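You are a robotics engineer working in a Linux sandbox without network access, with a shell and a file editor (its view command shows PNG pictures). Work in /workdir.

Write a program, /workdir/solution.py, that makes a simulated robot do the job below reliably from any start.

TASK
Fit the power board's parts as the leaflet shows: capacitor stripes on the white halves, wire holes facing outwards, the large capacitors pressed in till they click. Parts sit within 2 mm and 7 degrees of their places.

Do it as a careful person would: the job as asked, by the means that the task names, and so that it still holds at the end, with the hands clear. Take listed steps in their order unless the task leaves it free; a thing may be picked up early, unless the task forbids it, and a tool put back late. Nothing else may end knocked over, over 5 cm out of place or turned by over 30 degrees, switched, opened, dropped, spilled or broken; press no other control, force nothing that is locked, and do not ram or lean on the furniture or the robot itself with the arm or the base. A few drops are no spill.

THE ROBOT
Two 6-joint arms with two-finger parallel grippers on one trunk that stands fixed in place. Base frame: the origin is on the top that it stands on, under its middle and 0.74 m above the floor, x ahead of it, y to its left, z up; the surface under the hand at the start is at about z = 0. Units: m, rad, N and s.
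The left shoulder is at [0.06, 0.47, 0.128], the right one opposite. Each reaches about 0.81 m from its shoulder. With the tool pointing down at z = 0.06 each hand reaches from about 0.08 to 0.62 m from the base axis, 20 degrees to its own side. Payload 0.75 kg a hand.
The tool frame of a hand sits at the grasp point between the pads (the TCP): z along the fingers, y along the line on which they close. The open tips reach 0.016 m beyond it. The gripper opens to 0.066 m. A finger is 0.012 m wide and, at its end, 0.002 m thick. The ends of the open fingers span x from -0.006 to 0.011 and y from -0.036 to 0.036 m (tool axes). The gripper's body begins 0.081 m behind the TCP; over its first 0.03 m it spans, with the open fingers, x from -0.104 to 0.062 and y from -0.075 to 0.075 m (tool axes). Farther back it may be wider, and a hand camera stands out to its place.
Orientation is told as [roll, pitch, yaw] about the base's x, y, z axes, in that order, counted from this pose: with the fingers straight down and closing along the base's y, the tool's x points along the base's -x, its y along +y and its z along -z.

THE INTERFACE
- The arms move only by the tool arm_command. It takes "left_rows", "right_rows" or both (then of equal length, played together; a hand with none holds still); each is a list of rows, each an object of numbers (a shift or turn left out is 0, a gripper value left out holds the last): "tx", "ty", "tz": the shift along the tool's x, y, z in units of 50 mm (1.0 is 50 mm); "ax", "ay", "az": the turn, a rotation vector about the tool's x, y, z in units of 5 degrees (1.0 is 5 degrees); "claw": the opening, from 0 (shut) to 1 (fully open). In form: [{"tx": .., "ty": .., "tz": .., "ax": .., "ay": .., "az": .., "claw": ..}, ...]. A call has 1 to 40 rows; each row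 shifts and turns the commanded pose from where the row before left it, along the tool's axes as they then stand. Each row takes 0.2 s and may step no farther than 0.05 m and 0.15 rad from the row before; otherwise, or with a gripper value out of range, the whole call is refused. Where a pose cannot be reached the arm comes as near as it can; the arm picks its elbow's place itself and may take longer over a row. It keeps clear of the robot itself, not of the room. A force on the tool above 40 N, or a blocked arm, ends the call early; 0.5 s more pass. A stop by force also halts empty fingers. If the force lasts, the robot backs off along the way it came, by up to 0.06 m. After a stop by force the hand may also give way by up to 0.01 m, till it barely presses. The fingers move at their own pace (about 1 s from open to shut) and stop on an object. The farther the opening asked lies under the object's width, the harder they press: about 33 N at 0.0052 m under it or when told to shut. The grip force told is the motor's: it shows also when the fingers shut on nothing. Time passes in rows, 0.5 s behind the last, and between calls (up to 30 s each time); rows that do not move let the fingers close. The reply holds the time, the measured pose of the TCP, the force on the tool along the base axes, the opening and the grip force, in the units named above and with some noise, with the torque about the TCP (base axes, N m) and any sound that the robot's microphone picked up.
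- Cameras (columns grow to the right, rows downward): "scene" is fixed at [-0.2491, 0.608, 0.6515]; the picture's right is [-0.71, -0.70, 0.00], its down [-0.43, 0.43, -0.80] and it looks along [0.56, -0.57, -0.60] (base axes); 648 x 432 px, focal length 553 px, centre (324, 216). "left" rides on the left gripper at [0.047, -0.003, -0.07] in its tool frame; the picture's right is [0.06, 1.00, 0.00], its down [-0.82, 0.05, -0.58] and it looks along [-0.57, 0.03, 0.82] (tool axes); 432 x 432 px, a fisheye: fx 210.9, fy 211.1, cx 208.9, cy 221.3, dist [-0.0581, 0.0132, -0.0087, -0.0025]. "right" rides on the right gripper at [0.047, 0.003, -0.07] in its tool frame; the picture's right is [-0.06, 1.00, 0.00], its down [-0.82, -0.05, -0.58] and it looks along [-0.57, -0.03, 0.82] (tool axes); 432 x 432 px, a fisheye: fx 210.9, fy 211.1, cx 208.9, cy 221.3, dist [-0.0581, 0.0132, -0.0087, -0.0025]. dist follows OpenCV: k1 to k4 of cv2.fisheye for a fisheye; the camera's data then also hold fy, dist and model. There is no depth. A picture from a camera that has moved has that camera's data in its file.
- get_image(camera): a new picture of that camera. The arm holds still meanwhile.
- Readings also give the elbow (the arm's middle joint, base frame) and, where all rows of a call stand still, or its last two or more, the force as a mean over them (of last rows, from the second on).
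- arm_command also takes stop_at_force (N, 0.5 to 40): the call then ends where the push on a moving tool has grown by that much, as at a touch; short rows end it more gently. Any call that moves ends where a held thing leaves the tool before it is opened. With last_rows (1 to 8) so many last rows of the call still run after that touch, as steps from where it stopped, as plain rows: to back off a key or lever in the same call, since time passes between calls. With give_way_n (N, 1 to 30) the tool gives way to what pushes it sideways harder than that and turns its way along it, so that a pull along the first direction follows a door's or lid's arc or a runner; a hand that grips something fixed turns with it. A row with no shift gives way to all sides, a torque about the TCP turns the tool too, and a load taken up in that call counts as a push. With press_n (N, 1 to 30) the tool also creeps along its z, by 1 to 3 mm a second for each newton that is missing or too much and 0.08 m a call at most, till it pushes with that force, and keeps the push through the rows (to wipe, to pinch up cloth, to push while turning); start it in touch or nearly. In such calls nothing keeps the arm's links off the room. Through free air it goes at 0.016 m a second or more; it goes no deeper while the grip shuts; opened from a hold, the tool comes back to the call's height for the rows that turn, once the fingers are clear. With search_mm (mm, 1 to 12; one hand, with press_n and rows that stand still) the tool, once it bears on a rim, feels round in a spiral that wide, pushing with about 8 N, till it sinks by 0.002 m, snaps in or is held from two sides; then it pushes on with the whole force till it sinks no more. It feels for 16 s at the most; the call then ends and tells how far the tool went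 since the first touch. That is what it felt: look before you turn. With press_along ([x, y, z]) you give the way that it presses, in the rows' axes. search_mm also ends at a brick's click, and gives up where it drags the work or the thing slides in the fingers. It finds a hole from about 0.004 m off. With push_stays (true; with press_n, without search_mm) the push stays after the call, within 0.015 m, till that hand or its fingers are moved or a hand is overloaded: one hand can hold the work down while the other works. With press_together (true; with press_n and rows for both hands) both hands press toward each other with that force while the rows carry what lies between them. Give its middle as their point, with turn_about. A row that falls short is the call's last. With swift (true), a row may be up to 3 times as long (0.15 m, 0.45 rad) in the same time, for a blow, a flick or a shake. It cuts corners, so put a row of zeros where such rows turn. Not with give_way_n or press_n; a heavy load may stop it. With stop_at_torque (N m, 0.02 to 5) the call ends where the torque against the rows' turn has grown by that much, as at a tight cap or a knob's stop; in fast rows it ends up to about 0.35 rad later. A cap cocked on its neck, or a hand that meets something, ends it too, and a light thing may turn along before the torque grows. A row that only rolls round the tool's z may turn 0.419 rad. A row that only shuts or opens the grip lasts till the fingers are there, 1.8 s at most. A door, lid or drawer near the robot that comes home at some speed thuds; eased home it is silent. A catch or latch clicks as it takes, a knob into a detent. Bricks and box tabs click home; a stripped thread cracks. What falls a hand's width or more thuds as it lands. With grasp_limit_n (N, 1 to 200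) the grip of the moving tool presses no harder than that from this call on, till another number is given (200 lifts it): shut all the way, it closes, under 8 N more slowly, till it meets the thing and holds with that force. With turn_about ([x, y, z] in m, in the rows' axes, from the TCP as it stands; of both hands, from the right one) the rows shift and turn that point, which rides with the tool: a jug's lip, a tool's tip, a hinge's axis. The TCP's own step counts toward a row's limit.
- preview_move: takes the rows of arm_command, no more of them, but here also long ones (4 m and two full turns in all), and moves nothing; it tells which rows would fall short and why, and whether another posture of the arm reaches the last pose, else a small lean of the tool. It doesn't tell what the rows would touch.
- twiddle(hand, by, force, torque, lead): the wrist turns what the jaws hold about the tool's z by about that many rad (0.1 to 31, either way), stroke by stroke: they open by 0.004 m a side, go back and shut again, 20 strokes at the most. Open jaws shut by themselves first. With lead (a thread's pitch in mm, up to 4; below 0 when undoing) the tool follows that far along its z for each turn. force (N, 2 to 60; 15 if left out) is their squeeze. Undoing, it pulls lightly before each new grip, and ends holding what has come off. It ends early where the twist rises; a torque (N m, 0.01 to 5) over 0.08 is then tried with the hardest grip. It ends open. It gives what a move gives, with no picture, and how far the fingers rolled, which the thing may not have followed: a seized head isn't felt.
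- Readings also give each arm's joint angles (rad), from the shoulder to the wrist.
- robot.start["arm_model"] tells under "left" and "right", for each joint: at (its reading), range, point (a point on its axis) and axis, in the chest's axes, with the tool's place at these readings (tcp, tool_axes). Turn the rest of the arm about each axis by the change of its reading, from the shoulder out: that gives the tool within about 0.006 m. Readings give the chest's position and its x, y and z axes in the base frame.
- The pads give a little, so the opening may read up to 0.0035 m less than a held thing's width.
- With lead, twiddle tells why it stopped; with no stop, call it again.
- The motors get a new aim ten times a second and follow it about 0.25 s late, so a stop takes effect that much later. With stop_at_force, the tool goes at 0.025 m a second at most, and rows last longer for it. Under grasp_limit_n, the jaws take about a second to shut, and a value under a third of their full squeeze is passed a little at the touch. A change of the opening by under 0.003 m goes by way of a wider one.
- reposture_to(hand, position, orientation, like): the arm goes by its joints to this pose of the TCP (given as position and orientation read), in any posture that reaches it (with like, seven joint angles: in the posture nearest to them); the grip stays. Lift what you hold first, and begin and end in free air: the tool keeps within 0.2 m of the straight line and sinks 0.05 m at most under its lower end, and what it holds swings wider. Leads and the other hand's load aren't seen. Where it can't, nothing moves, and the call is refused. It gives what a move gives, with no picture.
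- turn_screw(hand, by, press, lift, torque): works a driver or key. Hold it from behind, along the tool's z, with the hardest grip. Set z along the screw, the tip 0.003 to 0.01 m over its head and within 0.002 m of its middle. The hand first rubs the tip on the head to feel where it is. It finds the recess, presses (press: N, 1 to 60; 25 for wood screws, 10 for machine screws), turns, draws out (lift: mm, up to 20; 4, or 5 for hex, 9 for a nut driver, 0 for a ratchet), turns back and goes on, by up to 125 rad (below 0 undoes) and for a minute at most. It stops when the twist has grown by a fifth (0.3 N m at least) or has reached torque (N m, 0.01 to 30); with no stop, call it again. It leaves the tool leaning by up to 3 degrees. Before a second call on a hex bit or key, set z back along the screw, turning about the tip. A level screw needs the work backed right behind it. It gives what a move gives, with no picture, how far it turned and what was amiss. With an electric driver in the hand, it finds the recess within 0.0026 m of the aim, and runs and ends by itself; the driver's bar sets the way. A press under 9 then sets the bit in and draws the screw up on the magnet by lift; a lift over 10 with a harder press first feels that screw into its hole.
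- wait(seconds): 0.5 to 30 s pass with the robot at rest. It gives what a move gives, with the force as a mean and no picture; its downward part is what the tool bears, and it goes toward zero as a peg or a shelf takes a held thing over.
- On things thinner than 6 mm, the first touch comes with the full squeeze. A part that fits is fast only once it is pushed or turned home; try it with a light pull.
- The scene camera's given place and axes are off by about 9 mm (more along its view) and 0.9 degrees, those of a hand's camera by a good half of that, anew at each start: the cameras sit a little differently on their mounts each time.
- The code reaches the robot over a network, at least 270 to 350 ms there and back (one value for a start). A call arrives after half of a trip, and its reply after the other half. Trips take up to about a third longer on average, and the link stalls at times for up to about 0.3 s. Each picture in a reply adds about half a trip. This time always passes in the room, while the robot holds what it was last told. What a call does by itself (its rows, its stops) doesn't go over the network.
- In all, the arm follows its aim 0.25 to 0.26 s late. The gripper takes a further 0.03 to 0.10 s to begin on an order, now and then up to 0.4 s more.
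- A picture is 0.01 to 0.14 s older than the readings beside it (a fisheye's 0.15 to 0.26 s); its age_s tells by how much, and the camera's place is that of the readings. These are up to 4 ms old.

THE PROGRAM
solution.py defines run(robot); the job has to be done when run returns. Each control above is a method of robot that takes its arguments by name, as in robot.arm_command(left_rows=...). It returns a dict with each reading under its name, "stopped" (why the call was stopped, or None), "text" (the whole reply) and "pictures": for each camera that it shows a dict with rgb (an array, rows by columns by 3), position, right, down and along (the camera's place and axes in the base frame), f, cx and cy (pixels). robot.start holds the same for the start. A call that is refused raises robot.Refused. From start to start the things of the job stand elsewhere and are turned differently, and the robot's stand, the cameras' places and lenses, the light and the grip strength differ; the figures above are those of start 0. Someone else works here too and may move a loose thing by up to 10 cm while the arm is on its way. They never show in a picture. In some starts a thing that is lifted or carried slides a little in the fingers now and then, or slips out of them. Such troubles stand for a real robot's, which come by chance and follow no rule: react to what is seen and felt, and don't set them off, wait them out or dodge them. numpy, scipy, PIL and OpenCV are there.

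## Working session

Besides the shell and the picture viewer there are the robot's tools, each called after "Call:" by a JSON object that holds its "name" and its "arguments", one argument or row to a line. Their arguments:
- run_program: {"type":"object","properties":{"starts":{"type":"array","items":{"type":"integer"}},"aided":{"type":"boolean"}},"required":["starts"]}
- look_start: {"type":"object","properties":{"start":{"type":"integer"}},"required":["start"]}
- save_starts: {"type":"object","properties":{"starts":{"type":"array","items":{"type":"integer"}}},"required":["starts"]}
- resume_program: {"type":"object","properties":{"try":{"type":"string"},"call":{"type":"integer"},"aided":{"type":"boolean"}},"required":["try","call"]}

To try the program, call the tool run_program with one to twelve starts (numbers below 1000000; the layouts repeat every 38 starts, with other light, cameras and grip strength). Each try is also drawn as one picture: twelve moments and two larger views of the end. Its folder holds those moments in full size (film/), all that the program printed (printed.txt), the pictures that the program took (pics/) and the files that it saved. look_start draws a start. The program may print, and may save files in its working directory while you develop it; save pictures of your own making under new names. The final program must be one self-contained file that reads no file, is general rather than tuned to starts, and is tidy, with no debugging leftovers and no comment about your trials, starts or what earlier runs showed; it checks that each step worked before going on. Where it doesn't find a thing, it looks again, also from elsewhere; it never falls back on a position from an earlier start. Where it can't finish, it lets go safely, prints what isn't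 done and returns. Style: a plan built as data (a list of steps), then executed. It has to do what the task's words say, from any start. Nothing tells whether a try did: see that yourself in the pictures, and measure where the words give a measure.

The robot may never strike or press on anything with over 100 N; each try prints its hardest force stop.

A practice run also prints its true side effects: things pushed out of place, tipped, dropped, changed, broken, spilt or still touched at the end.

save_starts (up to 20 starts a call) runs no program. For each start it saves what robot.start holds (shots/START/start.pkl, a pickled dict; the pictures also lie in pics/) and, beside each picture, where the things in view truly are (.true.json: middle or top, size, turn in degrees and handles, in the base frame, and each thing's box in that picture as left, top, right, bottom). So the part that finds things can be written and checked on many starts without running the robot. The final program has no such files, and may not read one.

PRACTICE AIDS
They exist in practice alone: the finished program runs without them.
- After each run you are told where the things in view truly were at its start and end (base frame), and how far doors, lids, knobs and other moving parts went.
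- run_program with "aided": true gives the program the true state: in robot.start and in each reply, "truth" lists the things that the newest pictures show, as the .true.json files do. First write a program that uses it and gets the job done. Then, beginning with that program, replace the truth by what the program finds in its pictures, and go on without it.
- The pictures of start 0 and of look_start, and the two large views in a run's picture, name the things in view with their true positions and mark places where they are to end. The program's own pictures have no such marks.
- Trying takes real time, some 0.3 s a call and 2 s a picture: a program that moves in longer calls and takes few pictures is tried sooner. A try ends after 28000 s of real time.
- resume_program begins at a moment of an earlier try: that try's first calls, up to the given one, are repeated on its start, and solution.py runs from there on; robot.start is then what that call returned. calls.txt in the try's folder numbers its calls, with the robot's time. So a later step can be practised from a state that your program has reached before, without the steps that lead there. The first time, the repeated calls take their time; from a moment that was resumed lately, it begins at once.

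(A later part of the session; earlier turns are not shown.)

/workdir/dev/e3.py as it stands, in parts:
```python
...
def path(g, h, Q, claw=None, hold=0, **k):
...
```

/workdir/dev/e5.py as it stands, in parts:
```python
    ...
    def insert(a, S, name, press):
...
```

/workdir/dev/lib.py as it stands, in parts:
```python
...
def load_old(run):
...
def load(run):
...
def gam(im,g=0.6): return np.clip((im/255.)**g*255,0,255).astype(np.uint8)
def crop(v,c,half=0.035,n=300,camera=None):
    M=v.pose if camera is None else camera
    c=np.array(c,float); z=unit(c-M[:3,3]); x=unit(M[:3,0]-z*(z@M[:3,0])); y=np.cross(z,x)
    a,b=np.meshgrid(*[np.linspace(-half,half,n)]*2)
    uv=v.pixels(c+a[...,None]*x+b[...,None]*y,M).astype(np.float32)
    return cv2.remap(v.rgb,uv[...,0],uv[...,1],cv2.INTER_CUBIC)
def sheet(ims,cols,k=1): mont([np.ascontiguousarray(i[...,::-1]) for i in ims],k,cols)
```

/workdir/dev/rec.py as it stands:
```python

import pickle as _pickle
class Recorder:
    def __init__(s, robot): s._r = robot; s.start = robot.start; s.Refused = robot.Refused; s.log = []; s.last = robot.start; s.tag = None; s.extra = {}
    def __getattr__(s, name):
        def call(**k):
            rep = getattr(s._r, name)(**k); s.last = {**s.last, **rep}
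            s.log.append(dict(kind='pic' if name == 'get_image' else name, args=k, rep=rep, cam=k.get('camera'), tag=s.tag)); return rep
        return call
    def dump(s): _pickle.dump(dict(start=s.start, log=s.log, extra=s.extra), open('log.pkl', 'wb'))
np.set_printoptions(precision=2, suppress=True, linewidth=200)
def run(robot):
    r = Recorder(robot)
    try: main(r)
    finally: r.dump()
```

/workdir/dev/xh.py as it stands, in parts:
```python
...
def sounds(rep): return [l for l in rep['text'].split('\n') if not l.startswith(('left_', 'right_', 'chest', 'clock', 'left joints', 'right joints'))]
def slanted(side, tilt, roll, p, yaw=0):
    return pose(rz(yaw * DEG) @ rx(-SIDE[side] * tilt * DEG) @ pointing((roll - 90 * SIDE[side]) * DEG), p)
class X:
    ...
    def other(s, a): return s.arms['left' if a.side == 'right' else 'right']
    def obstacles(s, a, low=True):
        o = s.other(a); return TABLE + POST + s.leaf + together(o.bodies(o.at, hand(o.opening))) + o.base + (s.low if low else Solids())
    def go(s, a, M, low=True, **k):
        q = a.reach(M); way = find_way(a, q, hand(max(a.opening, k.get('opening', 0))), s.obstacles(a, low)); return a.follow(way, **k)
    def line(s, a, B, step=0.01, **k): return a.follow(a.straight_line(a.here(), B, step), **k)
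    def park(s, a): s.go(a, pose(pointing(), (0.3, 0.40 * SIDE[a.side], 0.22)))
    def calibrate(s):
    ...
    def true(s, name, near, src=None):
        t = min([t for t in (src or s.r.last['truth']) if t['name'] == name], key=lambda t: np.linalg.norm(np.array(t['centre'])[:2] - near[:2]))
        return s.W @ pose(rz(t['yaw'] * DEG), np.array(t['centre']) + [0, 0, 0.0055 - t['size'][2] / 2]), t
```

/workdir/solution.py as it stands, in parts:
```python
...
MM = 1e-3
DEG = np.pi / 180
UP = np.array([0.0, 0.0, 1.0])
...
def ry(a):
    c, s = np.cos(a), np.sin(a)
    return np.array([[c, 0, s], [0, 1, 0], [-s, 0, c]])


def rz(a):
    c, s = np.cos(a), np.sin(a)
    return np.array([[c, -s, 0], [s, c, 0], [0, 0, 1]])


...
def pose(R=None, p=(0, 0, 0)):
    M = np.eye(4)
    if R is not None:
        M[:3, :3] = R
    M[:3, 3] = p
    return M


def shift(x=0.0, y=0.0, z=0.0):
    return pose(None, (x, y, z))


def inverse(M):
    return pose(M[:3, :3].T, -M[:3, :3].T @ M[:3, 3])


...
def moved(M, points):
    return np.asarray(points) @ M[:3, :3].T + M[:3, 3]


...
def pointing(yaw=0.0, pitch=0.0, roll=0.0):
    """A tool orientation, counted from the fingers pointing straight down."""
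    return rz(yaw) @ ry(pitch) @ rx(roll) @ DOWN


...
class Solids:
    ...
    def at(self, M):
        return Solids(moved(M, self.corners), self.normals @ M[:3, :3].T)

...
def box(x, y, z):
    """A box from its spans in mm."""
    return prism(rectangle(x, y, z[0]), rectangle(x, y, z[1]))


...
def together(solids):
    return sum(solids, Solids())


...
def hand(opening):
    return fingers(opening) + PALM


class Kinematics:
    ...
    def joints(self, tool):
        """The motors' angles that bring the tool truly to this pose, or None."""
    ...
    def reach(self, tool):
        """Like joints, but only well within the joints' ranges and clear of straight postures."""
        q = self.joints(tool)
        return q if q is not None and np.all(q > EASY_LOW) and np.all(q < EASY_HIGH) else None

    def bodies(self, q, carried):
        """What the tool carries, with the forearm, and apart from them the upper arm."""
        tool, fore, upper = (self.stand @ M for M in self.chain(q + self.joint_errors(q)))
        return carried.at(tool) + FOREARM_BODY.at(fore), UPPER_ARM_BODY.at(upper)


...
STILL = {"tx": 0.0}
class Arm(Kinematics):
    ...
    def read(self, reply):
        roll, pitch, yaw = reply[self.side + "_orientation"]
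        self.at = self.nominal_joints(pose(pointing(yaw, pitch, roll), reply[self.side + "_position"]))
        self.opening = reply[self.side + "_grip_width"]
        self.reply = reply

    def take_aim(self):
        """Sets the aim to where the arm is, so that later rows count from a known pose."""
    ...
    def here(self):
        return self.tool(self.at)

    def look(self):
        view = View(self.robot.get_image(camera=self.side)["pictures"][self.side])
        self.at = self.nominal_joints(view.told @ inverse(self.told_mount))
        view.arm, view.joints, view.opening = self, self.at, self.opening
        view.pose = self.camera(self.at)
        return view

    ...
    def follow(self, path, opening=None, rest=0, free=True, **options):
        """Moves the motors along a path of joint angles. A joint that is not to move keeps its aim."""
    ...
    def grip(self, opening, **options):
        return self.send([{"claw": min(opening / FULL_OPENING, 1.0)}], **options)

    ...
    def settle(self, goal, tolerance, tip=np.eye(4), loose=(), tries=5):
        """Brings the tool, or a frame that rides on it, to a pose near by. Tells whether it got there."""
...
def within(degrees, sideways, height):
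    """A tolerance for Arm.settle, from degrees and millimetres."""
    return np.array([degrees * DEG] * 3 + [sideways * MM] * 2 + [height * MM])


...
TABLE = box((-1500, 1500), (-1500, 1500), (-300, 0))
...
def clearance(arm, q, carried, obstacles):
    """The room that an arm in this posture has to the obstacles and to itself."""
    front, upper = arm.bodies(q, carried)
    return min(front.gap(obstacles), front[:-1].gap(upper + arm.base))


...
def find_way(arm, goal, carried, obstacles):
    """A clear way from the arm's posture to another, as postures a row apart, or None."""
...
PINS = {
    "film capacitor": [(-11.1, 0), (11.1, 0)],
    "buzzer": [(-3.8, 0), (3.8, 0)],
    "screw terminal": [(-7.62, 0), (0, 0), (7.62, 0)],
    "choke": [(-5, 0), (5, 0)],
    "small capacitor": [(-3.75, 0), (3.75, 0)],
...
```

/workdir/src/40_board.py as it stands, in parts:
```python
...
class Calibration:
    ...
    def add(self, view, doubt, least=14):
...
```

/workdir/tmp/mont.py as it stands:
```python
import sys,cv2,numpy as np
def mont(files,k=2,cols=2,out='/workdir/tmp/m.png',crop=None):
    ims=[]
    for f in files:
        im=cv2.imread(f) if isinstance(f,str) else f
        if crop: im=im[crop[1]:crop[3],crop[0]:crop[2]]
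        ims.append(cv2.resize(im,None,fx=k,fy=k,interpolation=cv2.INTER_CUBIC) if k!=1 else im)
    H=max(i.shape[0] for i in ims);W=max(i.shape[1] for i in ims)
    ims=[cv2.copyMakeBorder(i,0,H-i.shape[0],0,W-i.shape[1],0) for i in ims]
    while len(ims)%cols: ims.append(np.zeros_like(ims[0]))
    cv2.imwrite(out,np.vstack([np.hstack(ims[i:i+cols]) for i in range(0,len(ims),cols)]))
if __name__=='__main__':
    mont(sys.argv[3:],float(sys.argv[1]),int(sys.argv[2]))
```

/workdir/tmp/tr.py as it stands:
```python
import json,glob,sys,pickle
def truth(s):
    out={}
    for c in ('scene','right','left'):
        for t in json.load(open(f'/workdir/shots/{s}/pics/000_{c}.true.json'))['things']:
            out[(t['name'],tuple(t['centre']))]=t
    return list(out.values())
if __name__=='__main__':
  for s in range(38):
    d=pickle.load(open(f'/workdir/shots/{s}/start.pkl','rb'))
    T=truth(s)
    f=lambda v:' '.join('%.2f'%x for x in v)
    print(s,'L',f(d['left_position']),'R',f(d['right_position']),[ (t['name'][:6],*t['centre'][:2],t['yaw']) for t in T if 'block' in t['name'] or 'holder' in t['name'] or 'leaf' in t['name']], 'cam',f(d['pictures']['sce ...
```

```bash
cd /workdir/dev; cat > e9.py <<'EOF'
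HALF = {'film capacitor': (13, 5.5), 'buzzer': (9, 9), 'screw terminal': (11.5, 6), 'choke': (10, 10), 'small capacitor': (8, 8), 'power relay': (6.5, 14.5), 'transformer': (20.5, 17.5), 'heat sink': (17.5, 6.5), 'large capacitor': (12.5, 12.5)}
def about(p, R): return shift(*p) @ pose(R) @ shift(*-np.array(p))
def main(r):
    x = X(r); L, R = x.arms['left'], x.arms['right']
    x.calibrate()
    seen = {(t['name'], round(t['centre'][0], 2), round(t['centre'][1], 2)): t for e in [dict(rep=r.start)] + r.log for t in e['rep'].get('truth', []) if t['name'] in PINS and t['foot_top_z'][0] > 0.004}
    for t in seen.values():
        name, near = t['name'], np.array(t['centre'][:2]); a = L if near[1] > 0 else R; o = x.other(a)
        if name == 'buzzer': continue
        x.go(a, pose(pointing(), (*(near - [0.02, 0]), 0.13)), rest=1); r.tag = ('look', name); a.look(); a.read(r.wait(seconds=0.5))
        P, t = x.true(name, near); Hh = t['size'][2] - 0.0055
        def blocks(): return [b for b in r.last['truth'] if 'parts block' in b['name'] and (b['centre'][1] > 0) == (near[1] > 0)]
        def state(what):
            t = x.true(name, near)[1]; T = a.reply[a.side + '_wrist_torque']; print('  ', what, 'z%.0f' % (t['centre'][2] * 1e3), 't', t.get('tilt'), [('%.0f' % (b['centre'][2] * 1e3), b['tilt']) for b in blocks()], 'F', a.reply[a.side + '_contact_force'][2], 'T%.2f' % np.hypot(*T[:2]), a.opening, a.reply['stopped'] or '')
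        best = None; AMP = 30 * DEG
        F = P; half = HALF[name][0] * MM
        S = [shift(z=(0.0015 * i + 0.003 * abs(np.sin(t)) * 2)) @ about((0, 0, -0.001), ry(t)) for i in range(6) for t in np.linspace(AMP * (-1) ** (i + 1) * (i > 0), AMP * (-1) ** i, 9)[1:]]
        for k in (90, -90):
            G = pose(pointing(k * DEG), (0, 0, Hh + 0.016 - min(Hh - 0.005, 0.026))) @ shift(x=-0.004)
            qs = [a.reach(F @ M @ G) for M in [np.eye(4), shift(z=0.04)] + S[:16]]
            if all(q is not None for q in qs):
                obs = x.leaf + TABLE.at(shift(z=0.012)) + box((-120, 120), (-72, 72), (-22, 6)).at(x.C.board); c = min(clearance(a, q, hand(2 * half), obs) for q in qs)
                score = min(c, 0.002) - 0.0001 * np.abs(np.diff(qs, axis=0)).sum()
                if not best or score > best[0]: best = (score, G, c, qs)
        print(name, near, t['yaw'], best and round(best[2], 3))
        if not best: continue
        G = best[1]; T = F @ G; op = 2 * half + 0.018; hold = None
        if a is R and blocks():
            b = blocks()[0]; B = x.W @ pose(rz(b['yaw'] * DEG), b['centre']); hb = np.array(b['size'][:2]) / 2; p = moved(inverse(B), P[:3, 3])[:2]
            things = together([box((-20, 20), (-20, 20), (0, t['foot_top_z'][1] * 1e3)).at(shift(*t['centre'][:2])) for t in r.last['truth'] if t['name'] in PINS]) + box((-120, 120), (-72, 72), (-22, 6)).at(x.C.board)
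            obs = TABLE + things + x.leaf + together([together(a.bodies(q, hand(2 * half))) for q in (best[3][0], best[3][1], best[3][9], best[3][17])])
            for v in np.linspace(-1, 1, 15) * (hb[1] - 0.015):
                h = np.array([0, v]); lever = min((hb[1] - v) / max(hb[1] - p[1], 1e-3), (hb[1] + v) / max(hb[1] + p[1], 1e-3))
                if hold and lever < hold[0]: continue
                tip = moved(B, [0, v, 0.006]); d = tip - o.shoulder; az = np.arctan2(d[1], d[0]) - o.sign * np.pi / 2
                for tilt, roll, dz in itertools.product((35, 45, 50), (0, 90, -90), (0, 20, -20)):
                    H = slanted(o.side, tilt, roll, tip, az / DEG + dz) @ shift(x=-0.005, z=-0.016); qo = o.reach(H)
                    if qo is not None and o.reach(shift(z=0.02) @ H) is not None and clearance(o, qo, hand(0.0), obs) > 0.004 and (not hold or lever > hold[0]): hold = (lever, H, tilt, roll); break
            print('  hold', hold and (round(hold[0], 2), hold[2:]))
        x.go(a, shift(z=0.045) @ T, low=False, opening=op, rest=1); x.line(a, T, rest=1); a.settle(T, within(2, 1.2, 1.5), tries=2); a.grip(0); a.look(); state('grasped')
        if hold:
            H = hold[1]; way = find_way(o, o.reach(shift(z=0.02) @ H), hand(0.0), x.obstacles(o, False) + things); o.grip(0); o.follow(way); x.line(o, shift(z=0.002) @ H, rest=1)
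            o.read(r.arm_command(**{o.side + '_rows': [STILL] * 12}, press_n=20, press_along=(H[:3, :3].T @ -UP).tolist(), push_stays=True)); print('  pressed', o.reply[o.side + '_contact_force'], (o.here() - H)[:3, 3] * 1e3, sounds(o.reply)); a.look()
        for i in range(6):
            a.follow([a.joints(F @ M @ G) for M in S[8 * i:8 * i + 8]], free=False, rest=1); state('stroke %d' % i)
        x.line(a, shift(z=0.008) @ T, free=False); x.line(a, shift(z=0.018) @ T, step=0.004, free=False, rest=1); state('lifted')
        done = not any(b['centre'][2] > 0.0075 or b['tilt'] > 1 for b in blocks()); D = T
        if hold: o.take_aim(); x.line(o, shift(z=0.03) @ H, free=False); x.park(o); o.grip(0.066)
        if done:
            D = shift(z=0.05) @ T; x.line(a, D); D[:2, 3] = (0.1, near[1] * 0.6); D[2, 3] = T[2, 3]
            if a.reach(D) is not None: x.go(a, shift(z=0.04) @ D, low=False); x.line(a, D)
            else: D = shift(z=0.01) @ T; x.line(a, D)
        else: x.line(a, T, free=False)
        a.grip(op); x.line(a, shift(z=0.06) @ D); x.park(a)
EOF
cat ../src/*.py rec.py xh.py e9.py > ../solution.py; python -c "import ast;ast.parse(open('/workdir/solution.py').read())"
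```

```text
(no output)
```

Call:
{"name": "run_program", "arguments": {
  "starts": [6,4,5,29],
  "aided": true
}}

```text
start 6: the program ran to its end; ended at 204 s after 97 calls; force stops 0; side effects: none; picture: runs/015_start6/film.png
truly, at the start (base frame, m): buzzer middle [0.342, -0.271, 0.016], turned 4.0 degrees; film capacitor middle [0.455, 0.29, 0.019], turned 119.0 degrees; screw terminal middle [0.369, -0.104, 0.006], turned -100.0 degrees; screw terminal middle [0.312, 0.095, 0.006], turned -147.0 degrees; choke middle [0.119, 0.188, 0.014], turned -127.0 degrees; small capacitor middle [0.412, -0.142, 0.008], turned -17.0 degrees; small capacitor middle [0.282, 0.219, 0.022], turned -179.0 degrees; power relay middle [0.451, -0.075, 0.016], turned 137.0 degrees; power relay middle [0.427, 0.038, 0.016], turned 162.0 degrees; power relay middle [0.295, 0.375, 0.016], turned -54.0 degrees; transformer middle [0.184, 0.383, 0.017], turned -67.0 degrees; heat sink middle [0.504, -0.25, 0.007], turned 168.0 degrees; large capacitor middle [0.389, 0.214, 0.03], turned 119.0 degrees; large capacitor middle [0.112, 0.024, 0.013], turned -133.0 degrees; power board holder middle [0.275, -0.07, 0.014], turned -90.0 degrees; leaflet middle [0.588, 0.011, 0.133], turned -89.0 degrees
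truly, at the end (base frame, m): buzzer middle [0.342, -0.271, 0.016], turned 4.0 degrees; film capacitor middle [0.104, 0.178, 0.006], turned 118.0 degrees; screw terminal middle [0.369, -0.104, 0.006], turned -100.0 degrees; screw terminal middle [0.312, 0.095, 0.006], turned -147.0 degrees; choke middle [0.136, 0.178, 0.01], turned -127.0 degrees; small capacitor middle [0.412, -0.142, 0.008], turned -17.0 degrees; small capacitor middle [0.053, 0.152, 0.008], turned -172.0 degrees; power relay middle [0.451, -0.075, 0.016], turned 137.0 degrees; power relay middle [0.427, 0.038, 0.016], turned 162.0 degrees; power relay middle [0.295, 0.375, 0.016], turned -54.0 degrees; transformer middle [0.184, 0.383, 0.017], turned -67.0 degrees; heat sink middle [0.504, -0.25, 0.007], turned 168.0 degrees; large capacitor middle [0.083, 0.113, 0.013], turned 130.0 degrees; large capacitor middle [0.112, 0.024, 0.013], turned -133.0 degrees; spacer middle [0.293, -0.413, 0.025], turned -90.0 degrees; thumb nut middle [0.293, -0.365, 0.021], turned -90.0 degrees
again -0.0026446533203124956
film capacitor [0.46 0.29] 119.0 -0.049
   grasped z19 t 2 [('6', 0)] F 5.2 T0.07 0.025 
   stroke 0 z23 t 21 [('6', 0)] F 2.5 T0.47 0.0271 
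   stroke 1 z30 t 14 [('12', 3)] F 5.4 T1.45 0.0281 
   stroke 2 z29 t 33 [('6', 0)] F -1.3 T0.14 0.0252 
   stroke 3 z30 t 27 [('6', 0)] F -0.3 T0.13 0.0252 
   stroke 4 z31 t 33 [('6', 0)] F -1.9 T0.12 0.0252 
   stroke 5 z34 t 27 [('6', 0)] F 0.0 T0.19 0.0252 
   lifted z40 t 3 [('6', 0)] F -3.5 T0.16 0.0252 
small capacitor [0.28 0.22] -179.0 0.002
   grasped z21 t 0 [('6', 0)] F 5.1 T0.14 0.0153 
   stroke 0 z22 t 10 [('6', 0)] F 12.9 T0.62 0.0191 
   stroke 1 z23 t 15 [('6', 0)] F -1.6 T0.61 0.0178 
   stroke 2 z23 t 18 [('6', 0)] F 7.0 T0.37 0.0168 
   stroke 3 z24 t 21 [('7', 0)] F -3.6 T0.46 0.016 
   stroke 4 z24 t 23 [('6', 0)] F 1.8 T0.22 0.0155 
   stroke 5 z31 t 28 [('6', 0)] F 0.0 T0.20 0.0147 
   lifted z39 t 4 [('6', 0)] F -4.6 T0.17 0.0147 
large capacitor [0.39 0.21] 119.0 0.009
   grasped z30 t 1 [('6', 0)] F 0.6 T0.18 0.0235 
   stroke 0 z35 t 18 [('10', 2)] F -0.6 T0.74 0.0273 
   stroke 1 z36 t 30 [('6', 0)] F -1.3 T0.16 0.0235 
   stroke 2 z37 t 34 [('6', 0)] F -1.5 T0.13 0.0235 
   stroke 3 z38 t 31 [('6', 0)] F 0.4 T0.15 0.0235 
   stroke 4 z40 t 34 [('6', 0)] F -2.0 T0.13 0.0235 
   stroke 5 z42 t 31 [('6', 0)] F 0.3 T0.16 0.0235 
   lifted z50 t 13 [('6', 0)] F -2.6 T0.17 0.0235

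start 4: the program ran to its end; ended at 194 s after 96 calls; force stops 0; side effects: none; picture: runs/015_start4/film.png
truly, at the start (base frame, m): buzzer middle [0.46, 0.012, 0.01], turned 163.0 degrees; film capacitor middle [0.24, 0.324, 0.019], turned 78.0 degrees; screw terminal middle [0.422, -0.026, 0.006], turned -170.0 degrees; screw terminal middle [0.0, 0.168, 0.006], turned -65.0 degrees; choke middle [0.39, 0.117, 0.014], turned -165.0 degrees; small capacitor middle [0.139, -0.144, 0.008], turned 64.0 degrees; small capacitor middle [0.483, 0.223, 0.008], turned -125.0 degrees; power relay middle [0.43, -0.136, 0.016], turned 53.0 degrees; power relay middle [0.125, 0.122, 0.016], turned 1.0 degrees; power relay middle [0.244, 0.424, 0.016], turned -107.0 degrees; transformer middle [0.338, 0.425, 0.017], turned 74.0 degrees; heat sink middle [0.274, -0.236, 0.028], turned 6.0 degrees; large capacitor middle [0.462, 0.387, 0.013], turned 36.0 degrees; large capacitor middle [0.37, 0.33, 0.03], turned 26.0 degrees; clock module middle [0.409, -0.411, 0.017], turned -90.0 degrees; control knob middle [0.351, -0.387, 0.022], turned -90.0 degrees
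truly, at the end (base frame, m): buzzer middle [0.46, 0.012, 0.01], turned 163.0 degrees; film capacitor middle [0.101, 0.193, 0.006], turned 79.0 degrees; screw terminal middle [0.422, -0.026, 0.006], turned -170.0 degrees; screw terminal middle [0.0, 0.168, 0.006], turned -65.0 degrees; choke middle [0.39, 0.117, 0.014], turned -165.0 degrees; small capacitor middle [0.139, -0.144, 0.008], turned 64.0 degrees; small capacitor middle [0.483, 0.223, 0.008], turned -125.0 degrees; power relay middle [0.43, -0.136, 0.016], turned 53.0 degrees; power relay middle [0.125, 0.122, 0.016], turned 1.0 degrees; power relay middle [0.244, 0.424, 0.016], turned -107.0 degrees; transformer middle [0.338, 0.425, 0.017], turned 74.0 degrees; heat sink middle [0.273, -0.243, 0.028], turned 6.0 degrees; large capacitor middle [0.462, 0.387, 0.013], turned 36.0 degrees; large capacitor middle [0.067, 0.211, 0.013], turned 72.0 degrees; thumb nut middle [0.293, -0.411, 0.021], turned -90.0 degrees; spacer middle [0.293, -0.363, 0.025], turned -90.0 degrees
film capacitor [0.24 0.32] 78.0 -0.0
   grasped z19 t 3 [('6', 0)] F 4.4 T0.11 0.025 
   stroke 0 z20 t 6 [('6', 0)] F 13.4 T0.43 0.0296 
   stroke 1 z26 t 28 [('6', 0)] F 15.9 T0.39 0.0252 
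   stroke 2 z25 t 31 [('6', 0)] F 13.3 T0.34 0.0247 
   stroke 3 z28 t 31 [('6', 0)] F 9.9 T0.25 0.0247 
   stroke 4 z26 t 31 [('6', 0)] F 1.4 T0.19 0.0247 
   stroke 5 z29 t 32 [('6', 0)] F -0.7 T0.14 0.0247 
   lifted z38 t 11 [('6', 0)] F -4.7 T0.19 0.0247 
heat sink [ 0.27 -0.24] 6.0 0.003
   grasped z28 t 0 [('6', 0)] F -0.6 T0.18 0.0348 
   stroke 0 z31 t 1 [('8', 1)] F 2.8 T1.20 0.0455 
   stroke 1 z40 t 17 [('39', 17)] F 12.7 T0.92 0.0385 
   stroke 2 z35 t 2 [('10', 2)] F 4.0 T1.33 0.0452 
   stroke 3 z39 t 16 [('38', 16)] F 5.7 T0.78 0.0385 
   stroke 4 z37 t 3 [('12', 3)] F 4.8 T1.19 0.0452 
   stroke 5 z40 t 18 [('41', 18)] F 16.1 T0.62 0.0377 
   lifted z41 t 8 [('15', 8)] F -4.7 T0.30 0.0346 
large capacitor [0.37 0.33] 26.0 0.009
   grasped z30 t 0 [('6', 0)] F 4.5 T0.16 0.0234 
   stroke 0 z35 t 14 [('14', 4)] F 5.6 T1.30 0.0283 
   stroke 1 z31 t 13 [('6', 0)] F 2.8 T0.76 0.0289 
   stroke 2 z33 t 14 [('9', 1)] F -4.7 T0.74 0.0281 
   stroke 3 z32 t 14 [('6', 0)] F 2.3 T0.62 0.0278 
   stroke 4 z34 t 31 [('6', 0)] F -0.8 T0.18 0.0234 
   stroke 5 z37 t 29 [('6', 0)] F -0.7 T0.12 0.0234 
   lifted z46 t 3 [('6', 0)] F -4.6 T0.17 0.0234

start 5: the program ran to its end; ended at 154 s after 75 calls; force stops 0; side effects: none; picture: runs/015_start5/film.png
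truly, at the start (base frame, m): buzzer middle [0.39, -0.117, 0.01], turned 18.0 degrees; film capacitor middle [0.406, 0.108, 0.006], turned -120.0 degrees; screw terminal middle [0.378, 0.019, 0.006], turned -116.0 degrees; screw terminal middle [0.154, 0.335, 0.006], turned -12.0 degrees; choke middle [0.186, 0.191, 0.01], turned -87.0 degrees; small capacitor middle [0.394, -0.175, 0.008], turned 147.0 degrees; small capacitor middle [0.248, 0.321, 0.023], turned 20.0 degrees; power relay middle [0.316, -0.234, 0.023], turned -127.0 degrees; power relay middle [0.374, 0.405, 0.016], turned -118.0 degrees; power relay middle [0.238, 0.412, 0.016], turned -146.0 degrees; transformer middle [0.147, 0.261, 0.017], turned 160.0 degrees; heat sink middle [0.113, -0.135, 0.007], turned 72.0 degrees; large capacitor middle [0.158, 0.054, 0.013], turned -68.0 degrees; large capacitor middle [0.618, 0.249, 0.013], turned 15.0 degrees; clock module middle [0.409, -0.411, 0.017], turned -90.0 degrees; control knob middle [0.351, -0.387, 0.022], turned -90.0 degrees
truly, at the end (base frame, m): buzzer middle [0.39, -0.117, 0.01], turned 18.0 degrees; film capacitor middle [0.406, 0.108, 0.006], turned -120.0 degrees; screw terminal middle [0.378, 0.019, 0.006], turned -116.0 degrees; screw terminal middle [0.154, 0.335, 0.006], turned -12.0 degrees; choke middle [0.186, 0.191, 0.01], turned -87.0 degrees; small capacitor middle [0.394, -0.175, 0.008], turned 147.0 degrees; small capacitor middle [0.245, 0.322, 0.023], turned 24.0 degrees; power relay middle [0.097, -0.136, 0.022], turned -126.0 degrees; power relay middle [0.374, 0.405, 0.016], turned -118.0 degrees; power relay middle [0.238, 0.412, 0.016], turned -146.0 degrees; transformer middle [0.147, 0.261, 0.017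], turned 160.0 degrees; heat sink middle [0.113, -0.135, 0.007], turned 71.0 degrees; large capacitor middle [0.158, 0.054, 0.013], turned -68.0 degrees; large capacitor middle [0.618, 0.249, 0.013], turned 15.0 degrees; thumb nut middle [0.293, -0.411, 0.021], turned -90.0 degrees; spacer middle [0.293, -0.363, 0.025], turned -90.0 degrees
small capacitor [0.25 0.32] 20.0 0.003
   grasped z23 t 0 [('6', 0)] F 3.4 T0.18 0.0145 
   stroke 0 z25 t 16 [('7', 1)] F -1.9 T0.77 0.0174 
   stroke 1 z23 t 12 [('6', 0)] F 5.1 T0.62 0.0186 
   stroke 2 z27 t 14 [('8', 1)] F -2.2 T0.63 0.018 
   stroke 3 z25 t 12 [('7', 1)] F -0.3 T0.64 0.0186 
   stroke 4 z28 t 13 [('9', 1)] F -2.5 T0.59 0.0183 
   stroke 5 z24 t 4 [('6', 0)] F 11.6 T0.36 0.0188 
   lifted z33 t 1 [('12', 2)] F -9.1 T0.08 0.0142 
power relay [ 0.32 -0.23] -127.0 0.004
  hold None
   grasped z23 t 1 [('6', 0)] F 16.2 T1.05 0.0119 
   stroke 0 z31 t 20 [('12', 13)] F 9.3 T0.69 0.0139 
   stroke 1 z30 t 26 [('15', 18)] F 4.5 T0.47 0.0128 
   stroke 2 z29 t 29 [('8', 4)] F -3.3 T0.13 0.0119 
   stroke 3 z31 t 31 [('6', 0)] F -0.4 T0.16 0.0119 
   stroke 4 z33 t 29 [('6', 0)] F -1.2 T0.14 0.0119 
   stroke 5 z33 t 31 [('6', 0)] F 0.5 T0.15 0.0119 
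   lifted z43 t 5 [('6', 0)] F -3.4 T0.17 0.0119

start 29: the program ran to its end; ended at 168 s after 81 calls; force stops 0; side effects: none; picture: runs/015_start29/film.png
truly, at the start (base frame, m): buzzer middle [0.169, -0.16, 0.01], turned -157.0 degrees; film capacitor middle [0.157, 0.35, 0.006], turned -10.0 degrees; screw terminal middle [0.379, 0.069, 0.006], turned 175.0 degrees; screw terminal middle [0.209, 0.244, 0.019], turned -21.0 degrees; choke middle [0.331, 0.179, 0.014], turned -25.0 degrees; small capacitor middle [0.231, -0.224, 0.008], turned 155.0 degrees; small capacitor middle [0.177, 0.163, 0.008], turned 86.0 degrees; power relay middle [0.418, -0.052, 0.016], turned -79.0 degrees; power relay middle [0.065, 0.181, 0.016], turned -151.0 degrees; power relay middle [0.429, 0.028, 0.016], turned -23.0 degrees; transformer middle [0.31, 0.375, 0.023], turned 0.0 degrees; heat sink middle [0.137, 0.054, 0.007], turned -81.0 degrees; large capacitor middle [0.393, 0.134, 0.013], turned -3.0 degrees; large capacitor middle [0.293, 0.487, 0.013], turned -46.0 degrees; narrow parts block middle [0.325, -0.165, 0.006], turned -90.0 degrees; power board holder middle [0.275, 0.03, 0.014], turned -90.0 degrees
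truly, at the end (base frame, m): buzzer middle [0.169, -0.16, 0.01], turned -157.0 degrees; film capacitor middle [0.157, 0.35, 0.006], turned -10.0 degrees; screw terminal middle [0.379, 0.069, 0.006], turned 175.0 degrees; screw terminal middle [0.105, 0.141, 0.006], turned -21.0 degrees; choke middle [0.331, 0.179, 0.014], turned -25.0 degrees; small capacitor middle [0.231, -0.224, 0.008], turned 155.0 degrees; small capacitor middle [0.177, 0.163, 0.008], turned 86.0 degrees; power relay middle [0.418, -0.052, 0.016], turned -79.0 degrees; power relay middle [0.065, 0.181, 0.016], turned -151.0 degrees; power relay middle [0.429, 0.028, 0.016], turned -23.0 degrees; transformer middle [0.307, 0.377, 0.029], turned 0.0 degrees; heat sink middle [0.137, 0.054, 0.007], turned -81.0 degrees; large capacitor middle [0.393, 0.134, 0.013], turned -3.0 degrees; large capacitor middle [0.293, 0.487, 0.013], turned -46.0 degrees; thumb nut middle [0.293, -0.361, 0.021], turned -90.0 degrees; spacer middle [0.235, -0.361, 0.025], turned -90.0 degrees
again -0.03899999999999998
screw terminal [0.21 0.24] -21.0 0.001
   grasped z19 t 0 [('6', 0)] F -0.6 T0.11 0.0218 
   stroke 0 z22 t 28 [('6', 0)] F 7.4 T0.19 0.0218 
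   stroke 1 z19 t 28 [('7', 1)] F -6.2 T0.25 0.0221 
   stroke 2 z25 t 30 [('6', 0)] F 5.6 T0.16 0.0218 
   stroke 3 z24 t 29 [('6', 0)] F -1.7 T0.11 0.0218 
   stroke 4 z26 t 30 [('6', 0)] F 0.2 T0.14 0.0218 
   stroke 5 z29 t 30 [('6', 0)] F -1.7 T0.12 0.0218 
   lifted z37 t 1 [('6', 0)] F -3.8 T0.16 0.0218 
transformer [0.31 0.38] 0.0 -0.005
   grasped z23 t 0 [('6', 0)] F 5.9 T0.16 0.0403 
   stroke 0 z32 t 29 [('6', 0)] F 19.1 T0.19 0.0403 
   stroke 1 z31 t 28 [('6', 0)] F 15.0 T0.66 0.0406 
   stroke 2 z32 t 32 [('6', 0)] F 10.1 T0.23 0.0406 
   stroke 3 z31 t 28 [('6', 0)] F 2.1 T0.26 0.0406 
   stroke 4 z32 t 32 [('6', 0)] F 0.7 T0.20 0.0406 
   stroke 5 z34 t 28 [('6', 0)] F -2.3 T0.12 0.0406 
   lifted z44 t 2 [('6', 0)] F -5.0 T0.16 0.0406
```

```bash
cd /workdir/dev
cat > t.py <<'EOF'
from lib import *
L,K,V=load_old('009_start0')
V=[v for v in V if isinstance(v.tag,tuple)]
from collections import defaultdict
D=defaultdict(list)
for v in V: D[v.tag[0],tuple(v.tag[1])].append(v)
ims=[]
done=set()
for (n,c),vs in D.items():
    if n in done: continue
    done.add(n)
    for v in vs[:4]: ims.append(gam(crop(v,c,0.033,200),0.75))
    ims+= [np.zeros((200,200,3),np.uint8)]*(4-len(vs[:4]))
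print(done,len(ims))
sheet(ims,8)
EOF
python t.py
```

```text
{'small capacitor', 'heat sink', 'transformer', 'power relay', 'large capacitor', 'film capacitor', 'buzzer', 'screw terminal', 'choke'} 36
```

View /workdir/tmp/m.png

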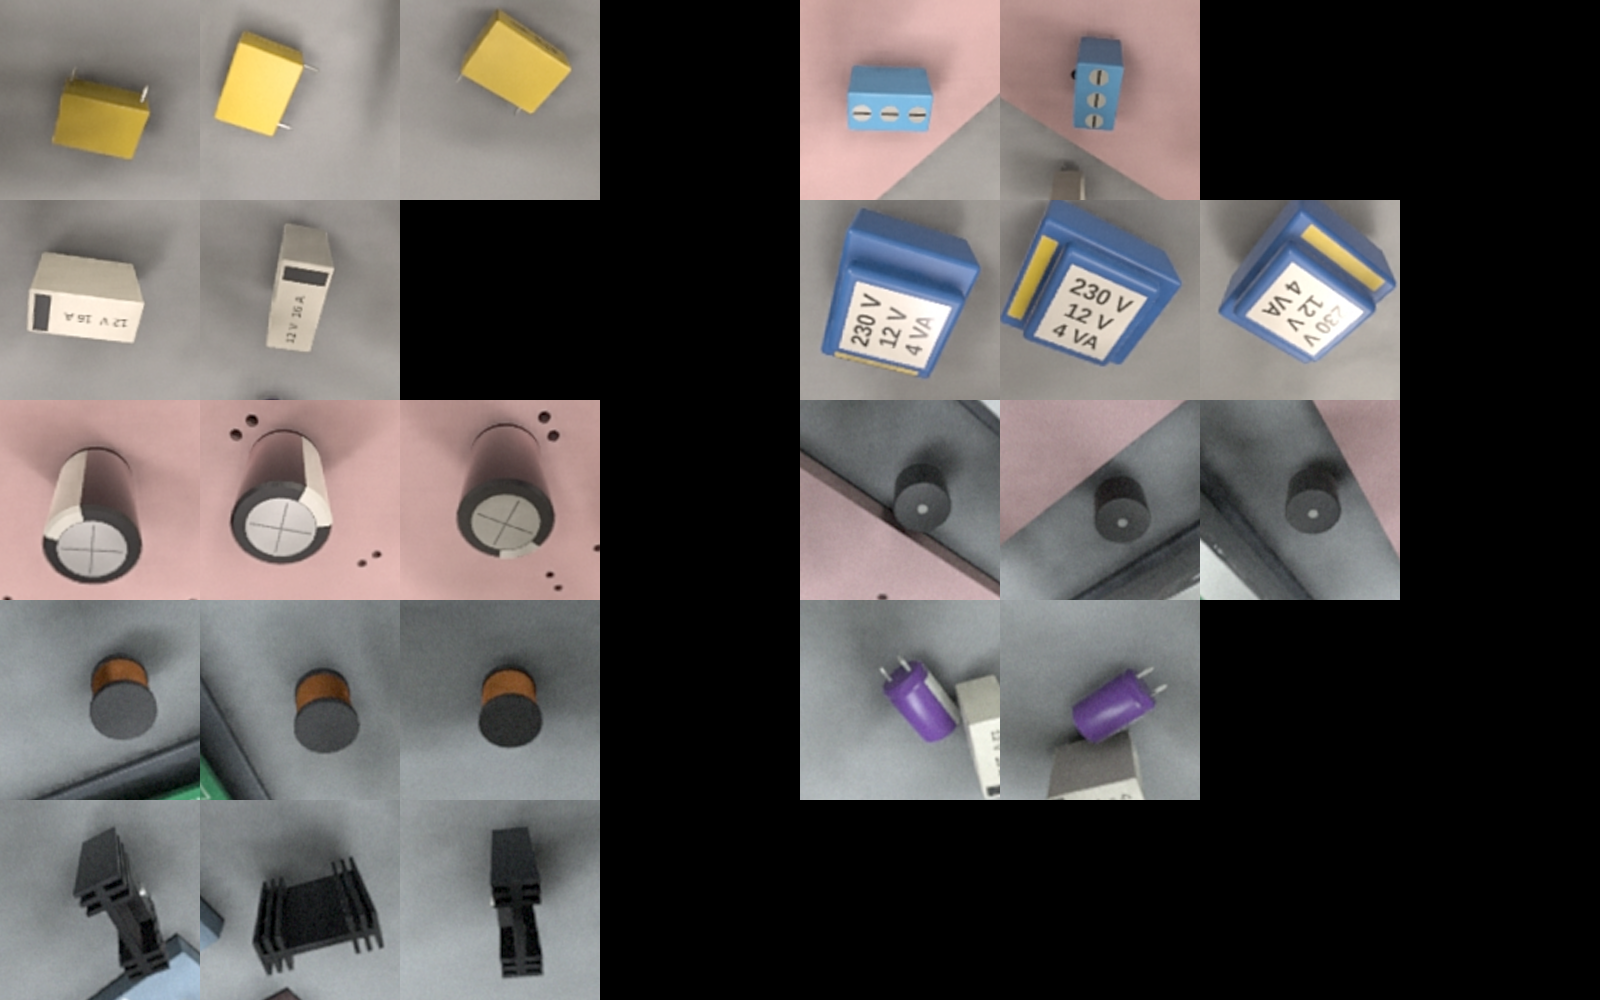

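```bash
cd /workdir/dev; cat > t.py <<'EOF'
from lib import *
from collections import defaultdict
ims=[]
L,K,V=load_old('009_start9')
V=[v for v in V if isinstance(v.tag,tuple)]
D=defaultdict(list)
for v in V: D[v.tag[0],tuple(v.tag[1])].append(v)
for (n,c),vs in D.items():
    if n in('heat sink','screw terminal','choke','large capacitor','small capacitor','buzzer'):
        for v in vs[:2]: ims.append(gam(crop(v,c,0.03,260),0.55))
L,K,V=load('011_start0')
print([v.tag for v in V if v.tag!='cal'][:60])
sheet(ims[:24],6)
EOF
python t.py
```

```text
['outline', 'outline', 'outline', 'outline', 'outline', ('pre', 'buzzer'), ('held', 'buzzer'), ('inspect', 'buzzer'), ('inspect', 'buzzer'), ('inspect', 'buzzer'), ('inspect', 'buzzer'), ('inspect', 'buzzer'), ('inspect', 'buzzer'), ('inspect', 'buzzer'), ('pre', 'heat sink'), ('held', 'heat sink'), ('inspect', 'heat sink'), ('inspect', 'heat sink'), ('inspect', 'heat sink'), ('inspect', 'heat sink'), ('inspect', 'heat sink'), ('inspect', 'heat sink'), ('hover', 'heat sink'), ('pre', 'large capacitor'), ('held', 'large capacitor'), ('pre', 'large capacitor'), ('held', 'large capacitor'), ('pre', 'transformer'), ('held', 'transformer'), ('inspect', 'transformer'), ('inspect', 'transformer'), ('inspect', 'transformer'), ('inspect', 'transformer'), ('inspect', 'transformer'), ('inspect', 'transformer'), ('hover', 'transformer'), ('done', 'transformer')]
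```

View /workdir/tmp/m.png

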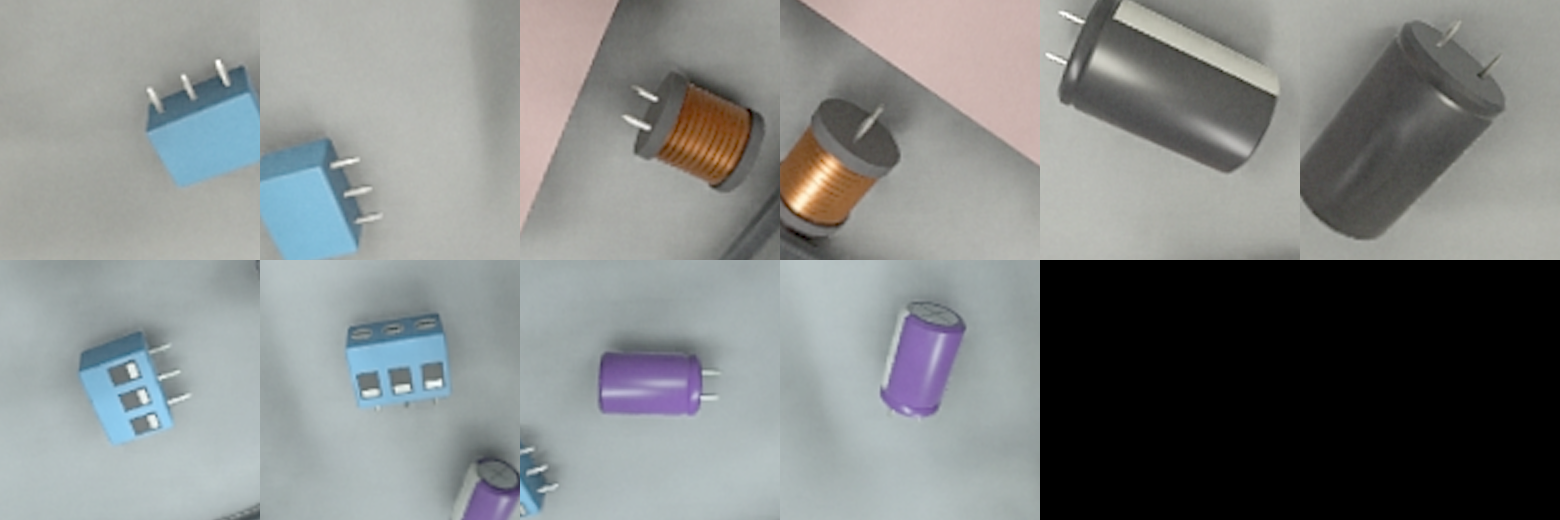

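```bash
cd /workdir/dev; df -h /workdir | tail -1; cat > t.py <<'EOF'
from lib import *
ims=[]
L,K,V=load('011_start0')
for v in V:
    if isinstance(v.tag,tuple) and v.tag[1] in('heat sink','transformer') and v.tag[0] in('inspect','held'):
        h='right' if v.tag[1]=='heat sink' else 'left'
        c=moved(v.hands[h][0],[0.004,0,0.014]); ims.append(gam(crop(v,c,0.04,260),0.5))
sheet(ims[:24],7)
EOF
python t.py
```

```text
/dev/vda        252G  2.2G   80G   3% /
```

View /workdir/tmp/m.png

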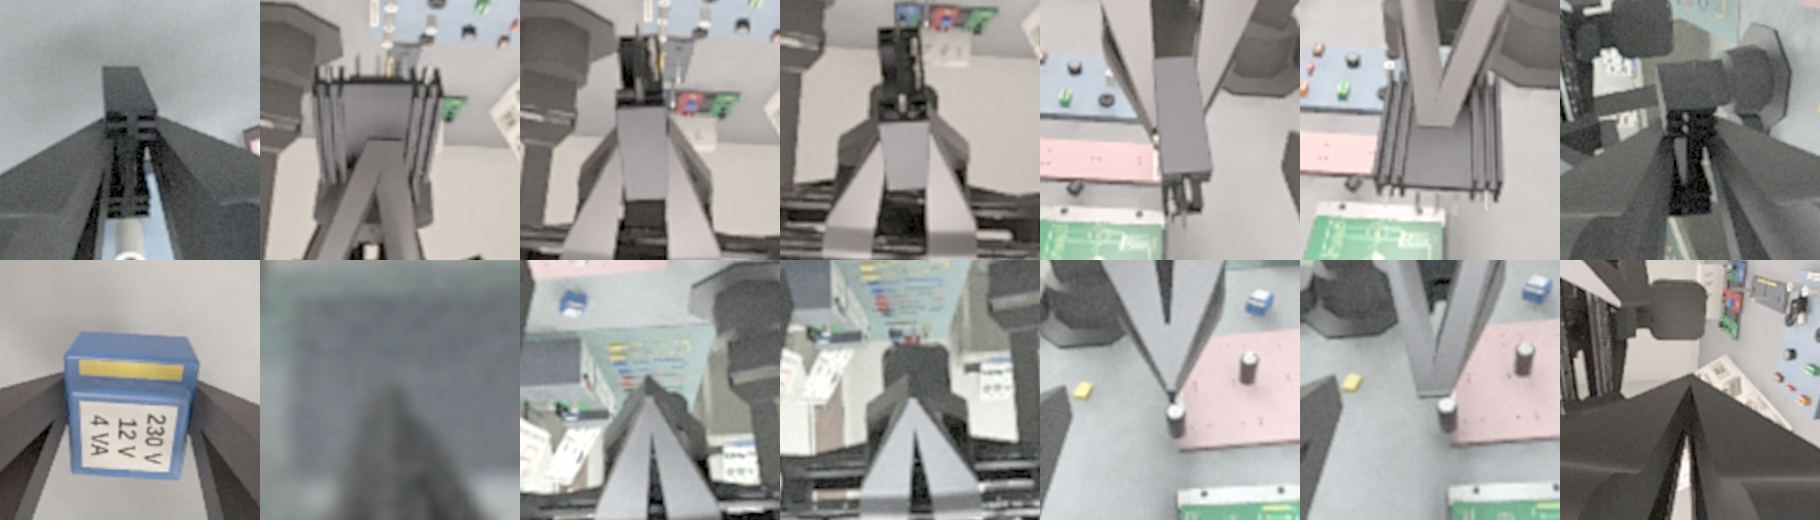

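```bash
cd /workdir/dev; python - <<'EOF'
import sys; sys.path.insert(0,'.')
from lib import *
L=pickle.load(open('/workdir/runs/011_start0/log.pkl','rb'))
print([ (e['tag'],e['rep']['right_grip_width']) for e in L['log'] if e['kind']=='arm_command' and 'right_rows' in e['args'] and 'claw' in e['args']['right_rows'][0]])
from collections import defaultdict
D=defaultdict(set)
for s in range(38):
    for t in truth(s):
        if t['name'] in PINS: D[t['name']].add((tuple(t['size']),t.get('tilt'),round(t['centre'][2],3)))
        elif t['name'] in('leaflet',) or 'block' in t['name']: D[t['name']].add((tuple(t['centre']),t['yaw'],tuple(t['size'])))
for k,v in D.items(): print(k,sorted(v,key=str)[:14] if k not in PINS else (sorted(v)[0][0],sorted({x[1:] for x in v})))
print(json.load(open('/workdir/shots/0/pics/000_scene.true.json'))['things'][0])
EOF
```

```text
[('outline', 0.055), (('pre', 'buzzer'), 0.0), (('inspect', 'buzzer'), 0.04), (('inspect', 'buzzer'), 0.055), (('pre', 'heat sink'), 0.011), (('inspect', 'transformer'), 0.0655), (('inspect', 'transformer'), 0.0655)]
buzzer ((0.018, 0.018, 0.02), [(0, 0.01), (0, 0.016), (0, 0.017)])
film capacitor ((0.026, 0.011, 0.025), [(0, 0.019), (2, 0.019), (3, 0.019), (90, 0.006)])
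screw terminal ((0.023, 0.012, 0.023), [(0, 0.019), (2, 0.019), (5, 0.017), (90, 0.006)])
choke ((0.02, 0.02, 0.028), [(0, 0.014), (0, 0.021), (90, 0.01)])
small capacitor ((0.016, 0.016, 0.031), [(0, 0.022), (0, 0.023), (46, 0.012), (68, 0.011), (90, 0.008)])
power relay ((0.013, 0.029, 0.031), [(0, 0.016), (0, 0.022), (0, 0.023), (1, 0.023), (4, 0.021), (14, 0.018), (17, 0.018), (90, 0.007)])
transformer ((0.041, 0.035, 0.034), [(0, 0.017), (0, 0.023), (3, 0.023), (12, 0.02), (13, 0.019), (19, 0.019), (24, 0.019), (28, 0.019), (33, 0.019)])
heat sink ((0.035, 0.013, 0.044), [(0, 0.022), (0, 0.028), (44, 0.016), (65, 0.013), (90, 0.007), (90, 0.016)])
large capacitor ((0.025, 0.025, 0.046), [(0, 0.029), (0, 0.03), (2, 0.029), (46, 0.02), (62, 0.018), (79, 0.015), (90, 0.012), (90, 0.013)])
wide parts block [((0.282, 0.208, 0.006), -90.0, (0.205, 0.245, 0.012)), ((0.292, 0.282, 0.006), -90.0, (0.205, 0.245, 0.012)), ((0.332, 0.258, 0.006), -90.0, (0.205, 0.245, 0.012)), ((0.333, 0.207, 0.006), -90.0, (0.205, 0.245, 0.012)), ((0.333, 0.257, 0.006), -90.0, (0.205, 0.245, 0.012))]
leaflet [((0.539, -0.51, 0.133), -90.0, (0.42, 0.193, 0.265)), ((0.554, -0.025, 0.133), -88.0, (0.42, 0.193, 0.265)), ((0.559, -0.06, 0.133), -92.0, (0.42, 0.193, 0.265)), ((0.588, 0.011, 0.133), -89.0, (0.42, 0.193, 0.265)), ((0.589, -0.51, 0.133), -90.0, (0.42, 0.193, 0.265)), ((0.598, 0.014, 0.133), -88.0, (0.42, 0.193, 0.265)), ((0.603, -0.052, 0.133), -89.0, (0.42, 0.193, 0.265))]
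narrow parts block [((0.228, -0.118, 0.006), -92.0, (0.06, 0.23, 0.012)), ((0.287, -0.192, 0.006), -88.0, (0.06, 0.23, 0.012)), ((0.292, -0.216, 0.006), -94.0, (0.06, 0.23, 0.012)), ((0.325, -0.165, 0.006), -90.0, (0.06, 0.23, 0.012)), ((0.325, -0.215, 0.006), -90.0, (0.06, 0.23, 0.012))]
{'name': 'buzzer', 'centre': [0.272, -0.169, 0.01], 'size': [0.018, 0.018, 0.02], 'yaw': -128.0, 'tilt': 0, 'foot_top_z': [0.0, 0.02], 'box': [409, 200, 418, 211]}
```

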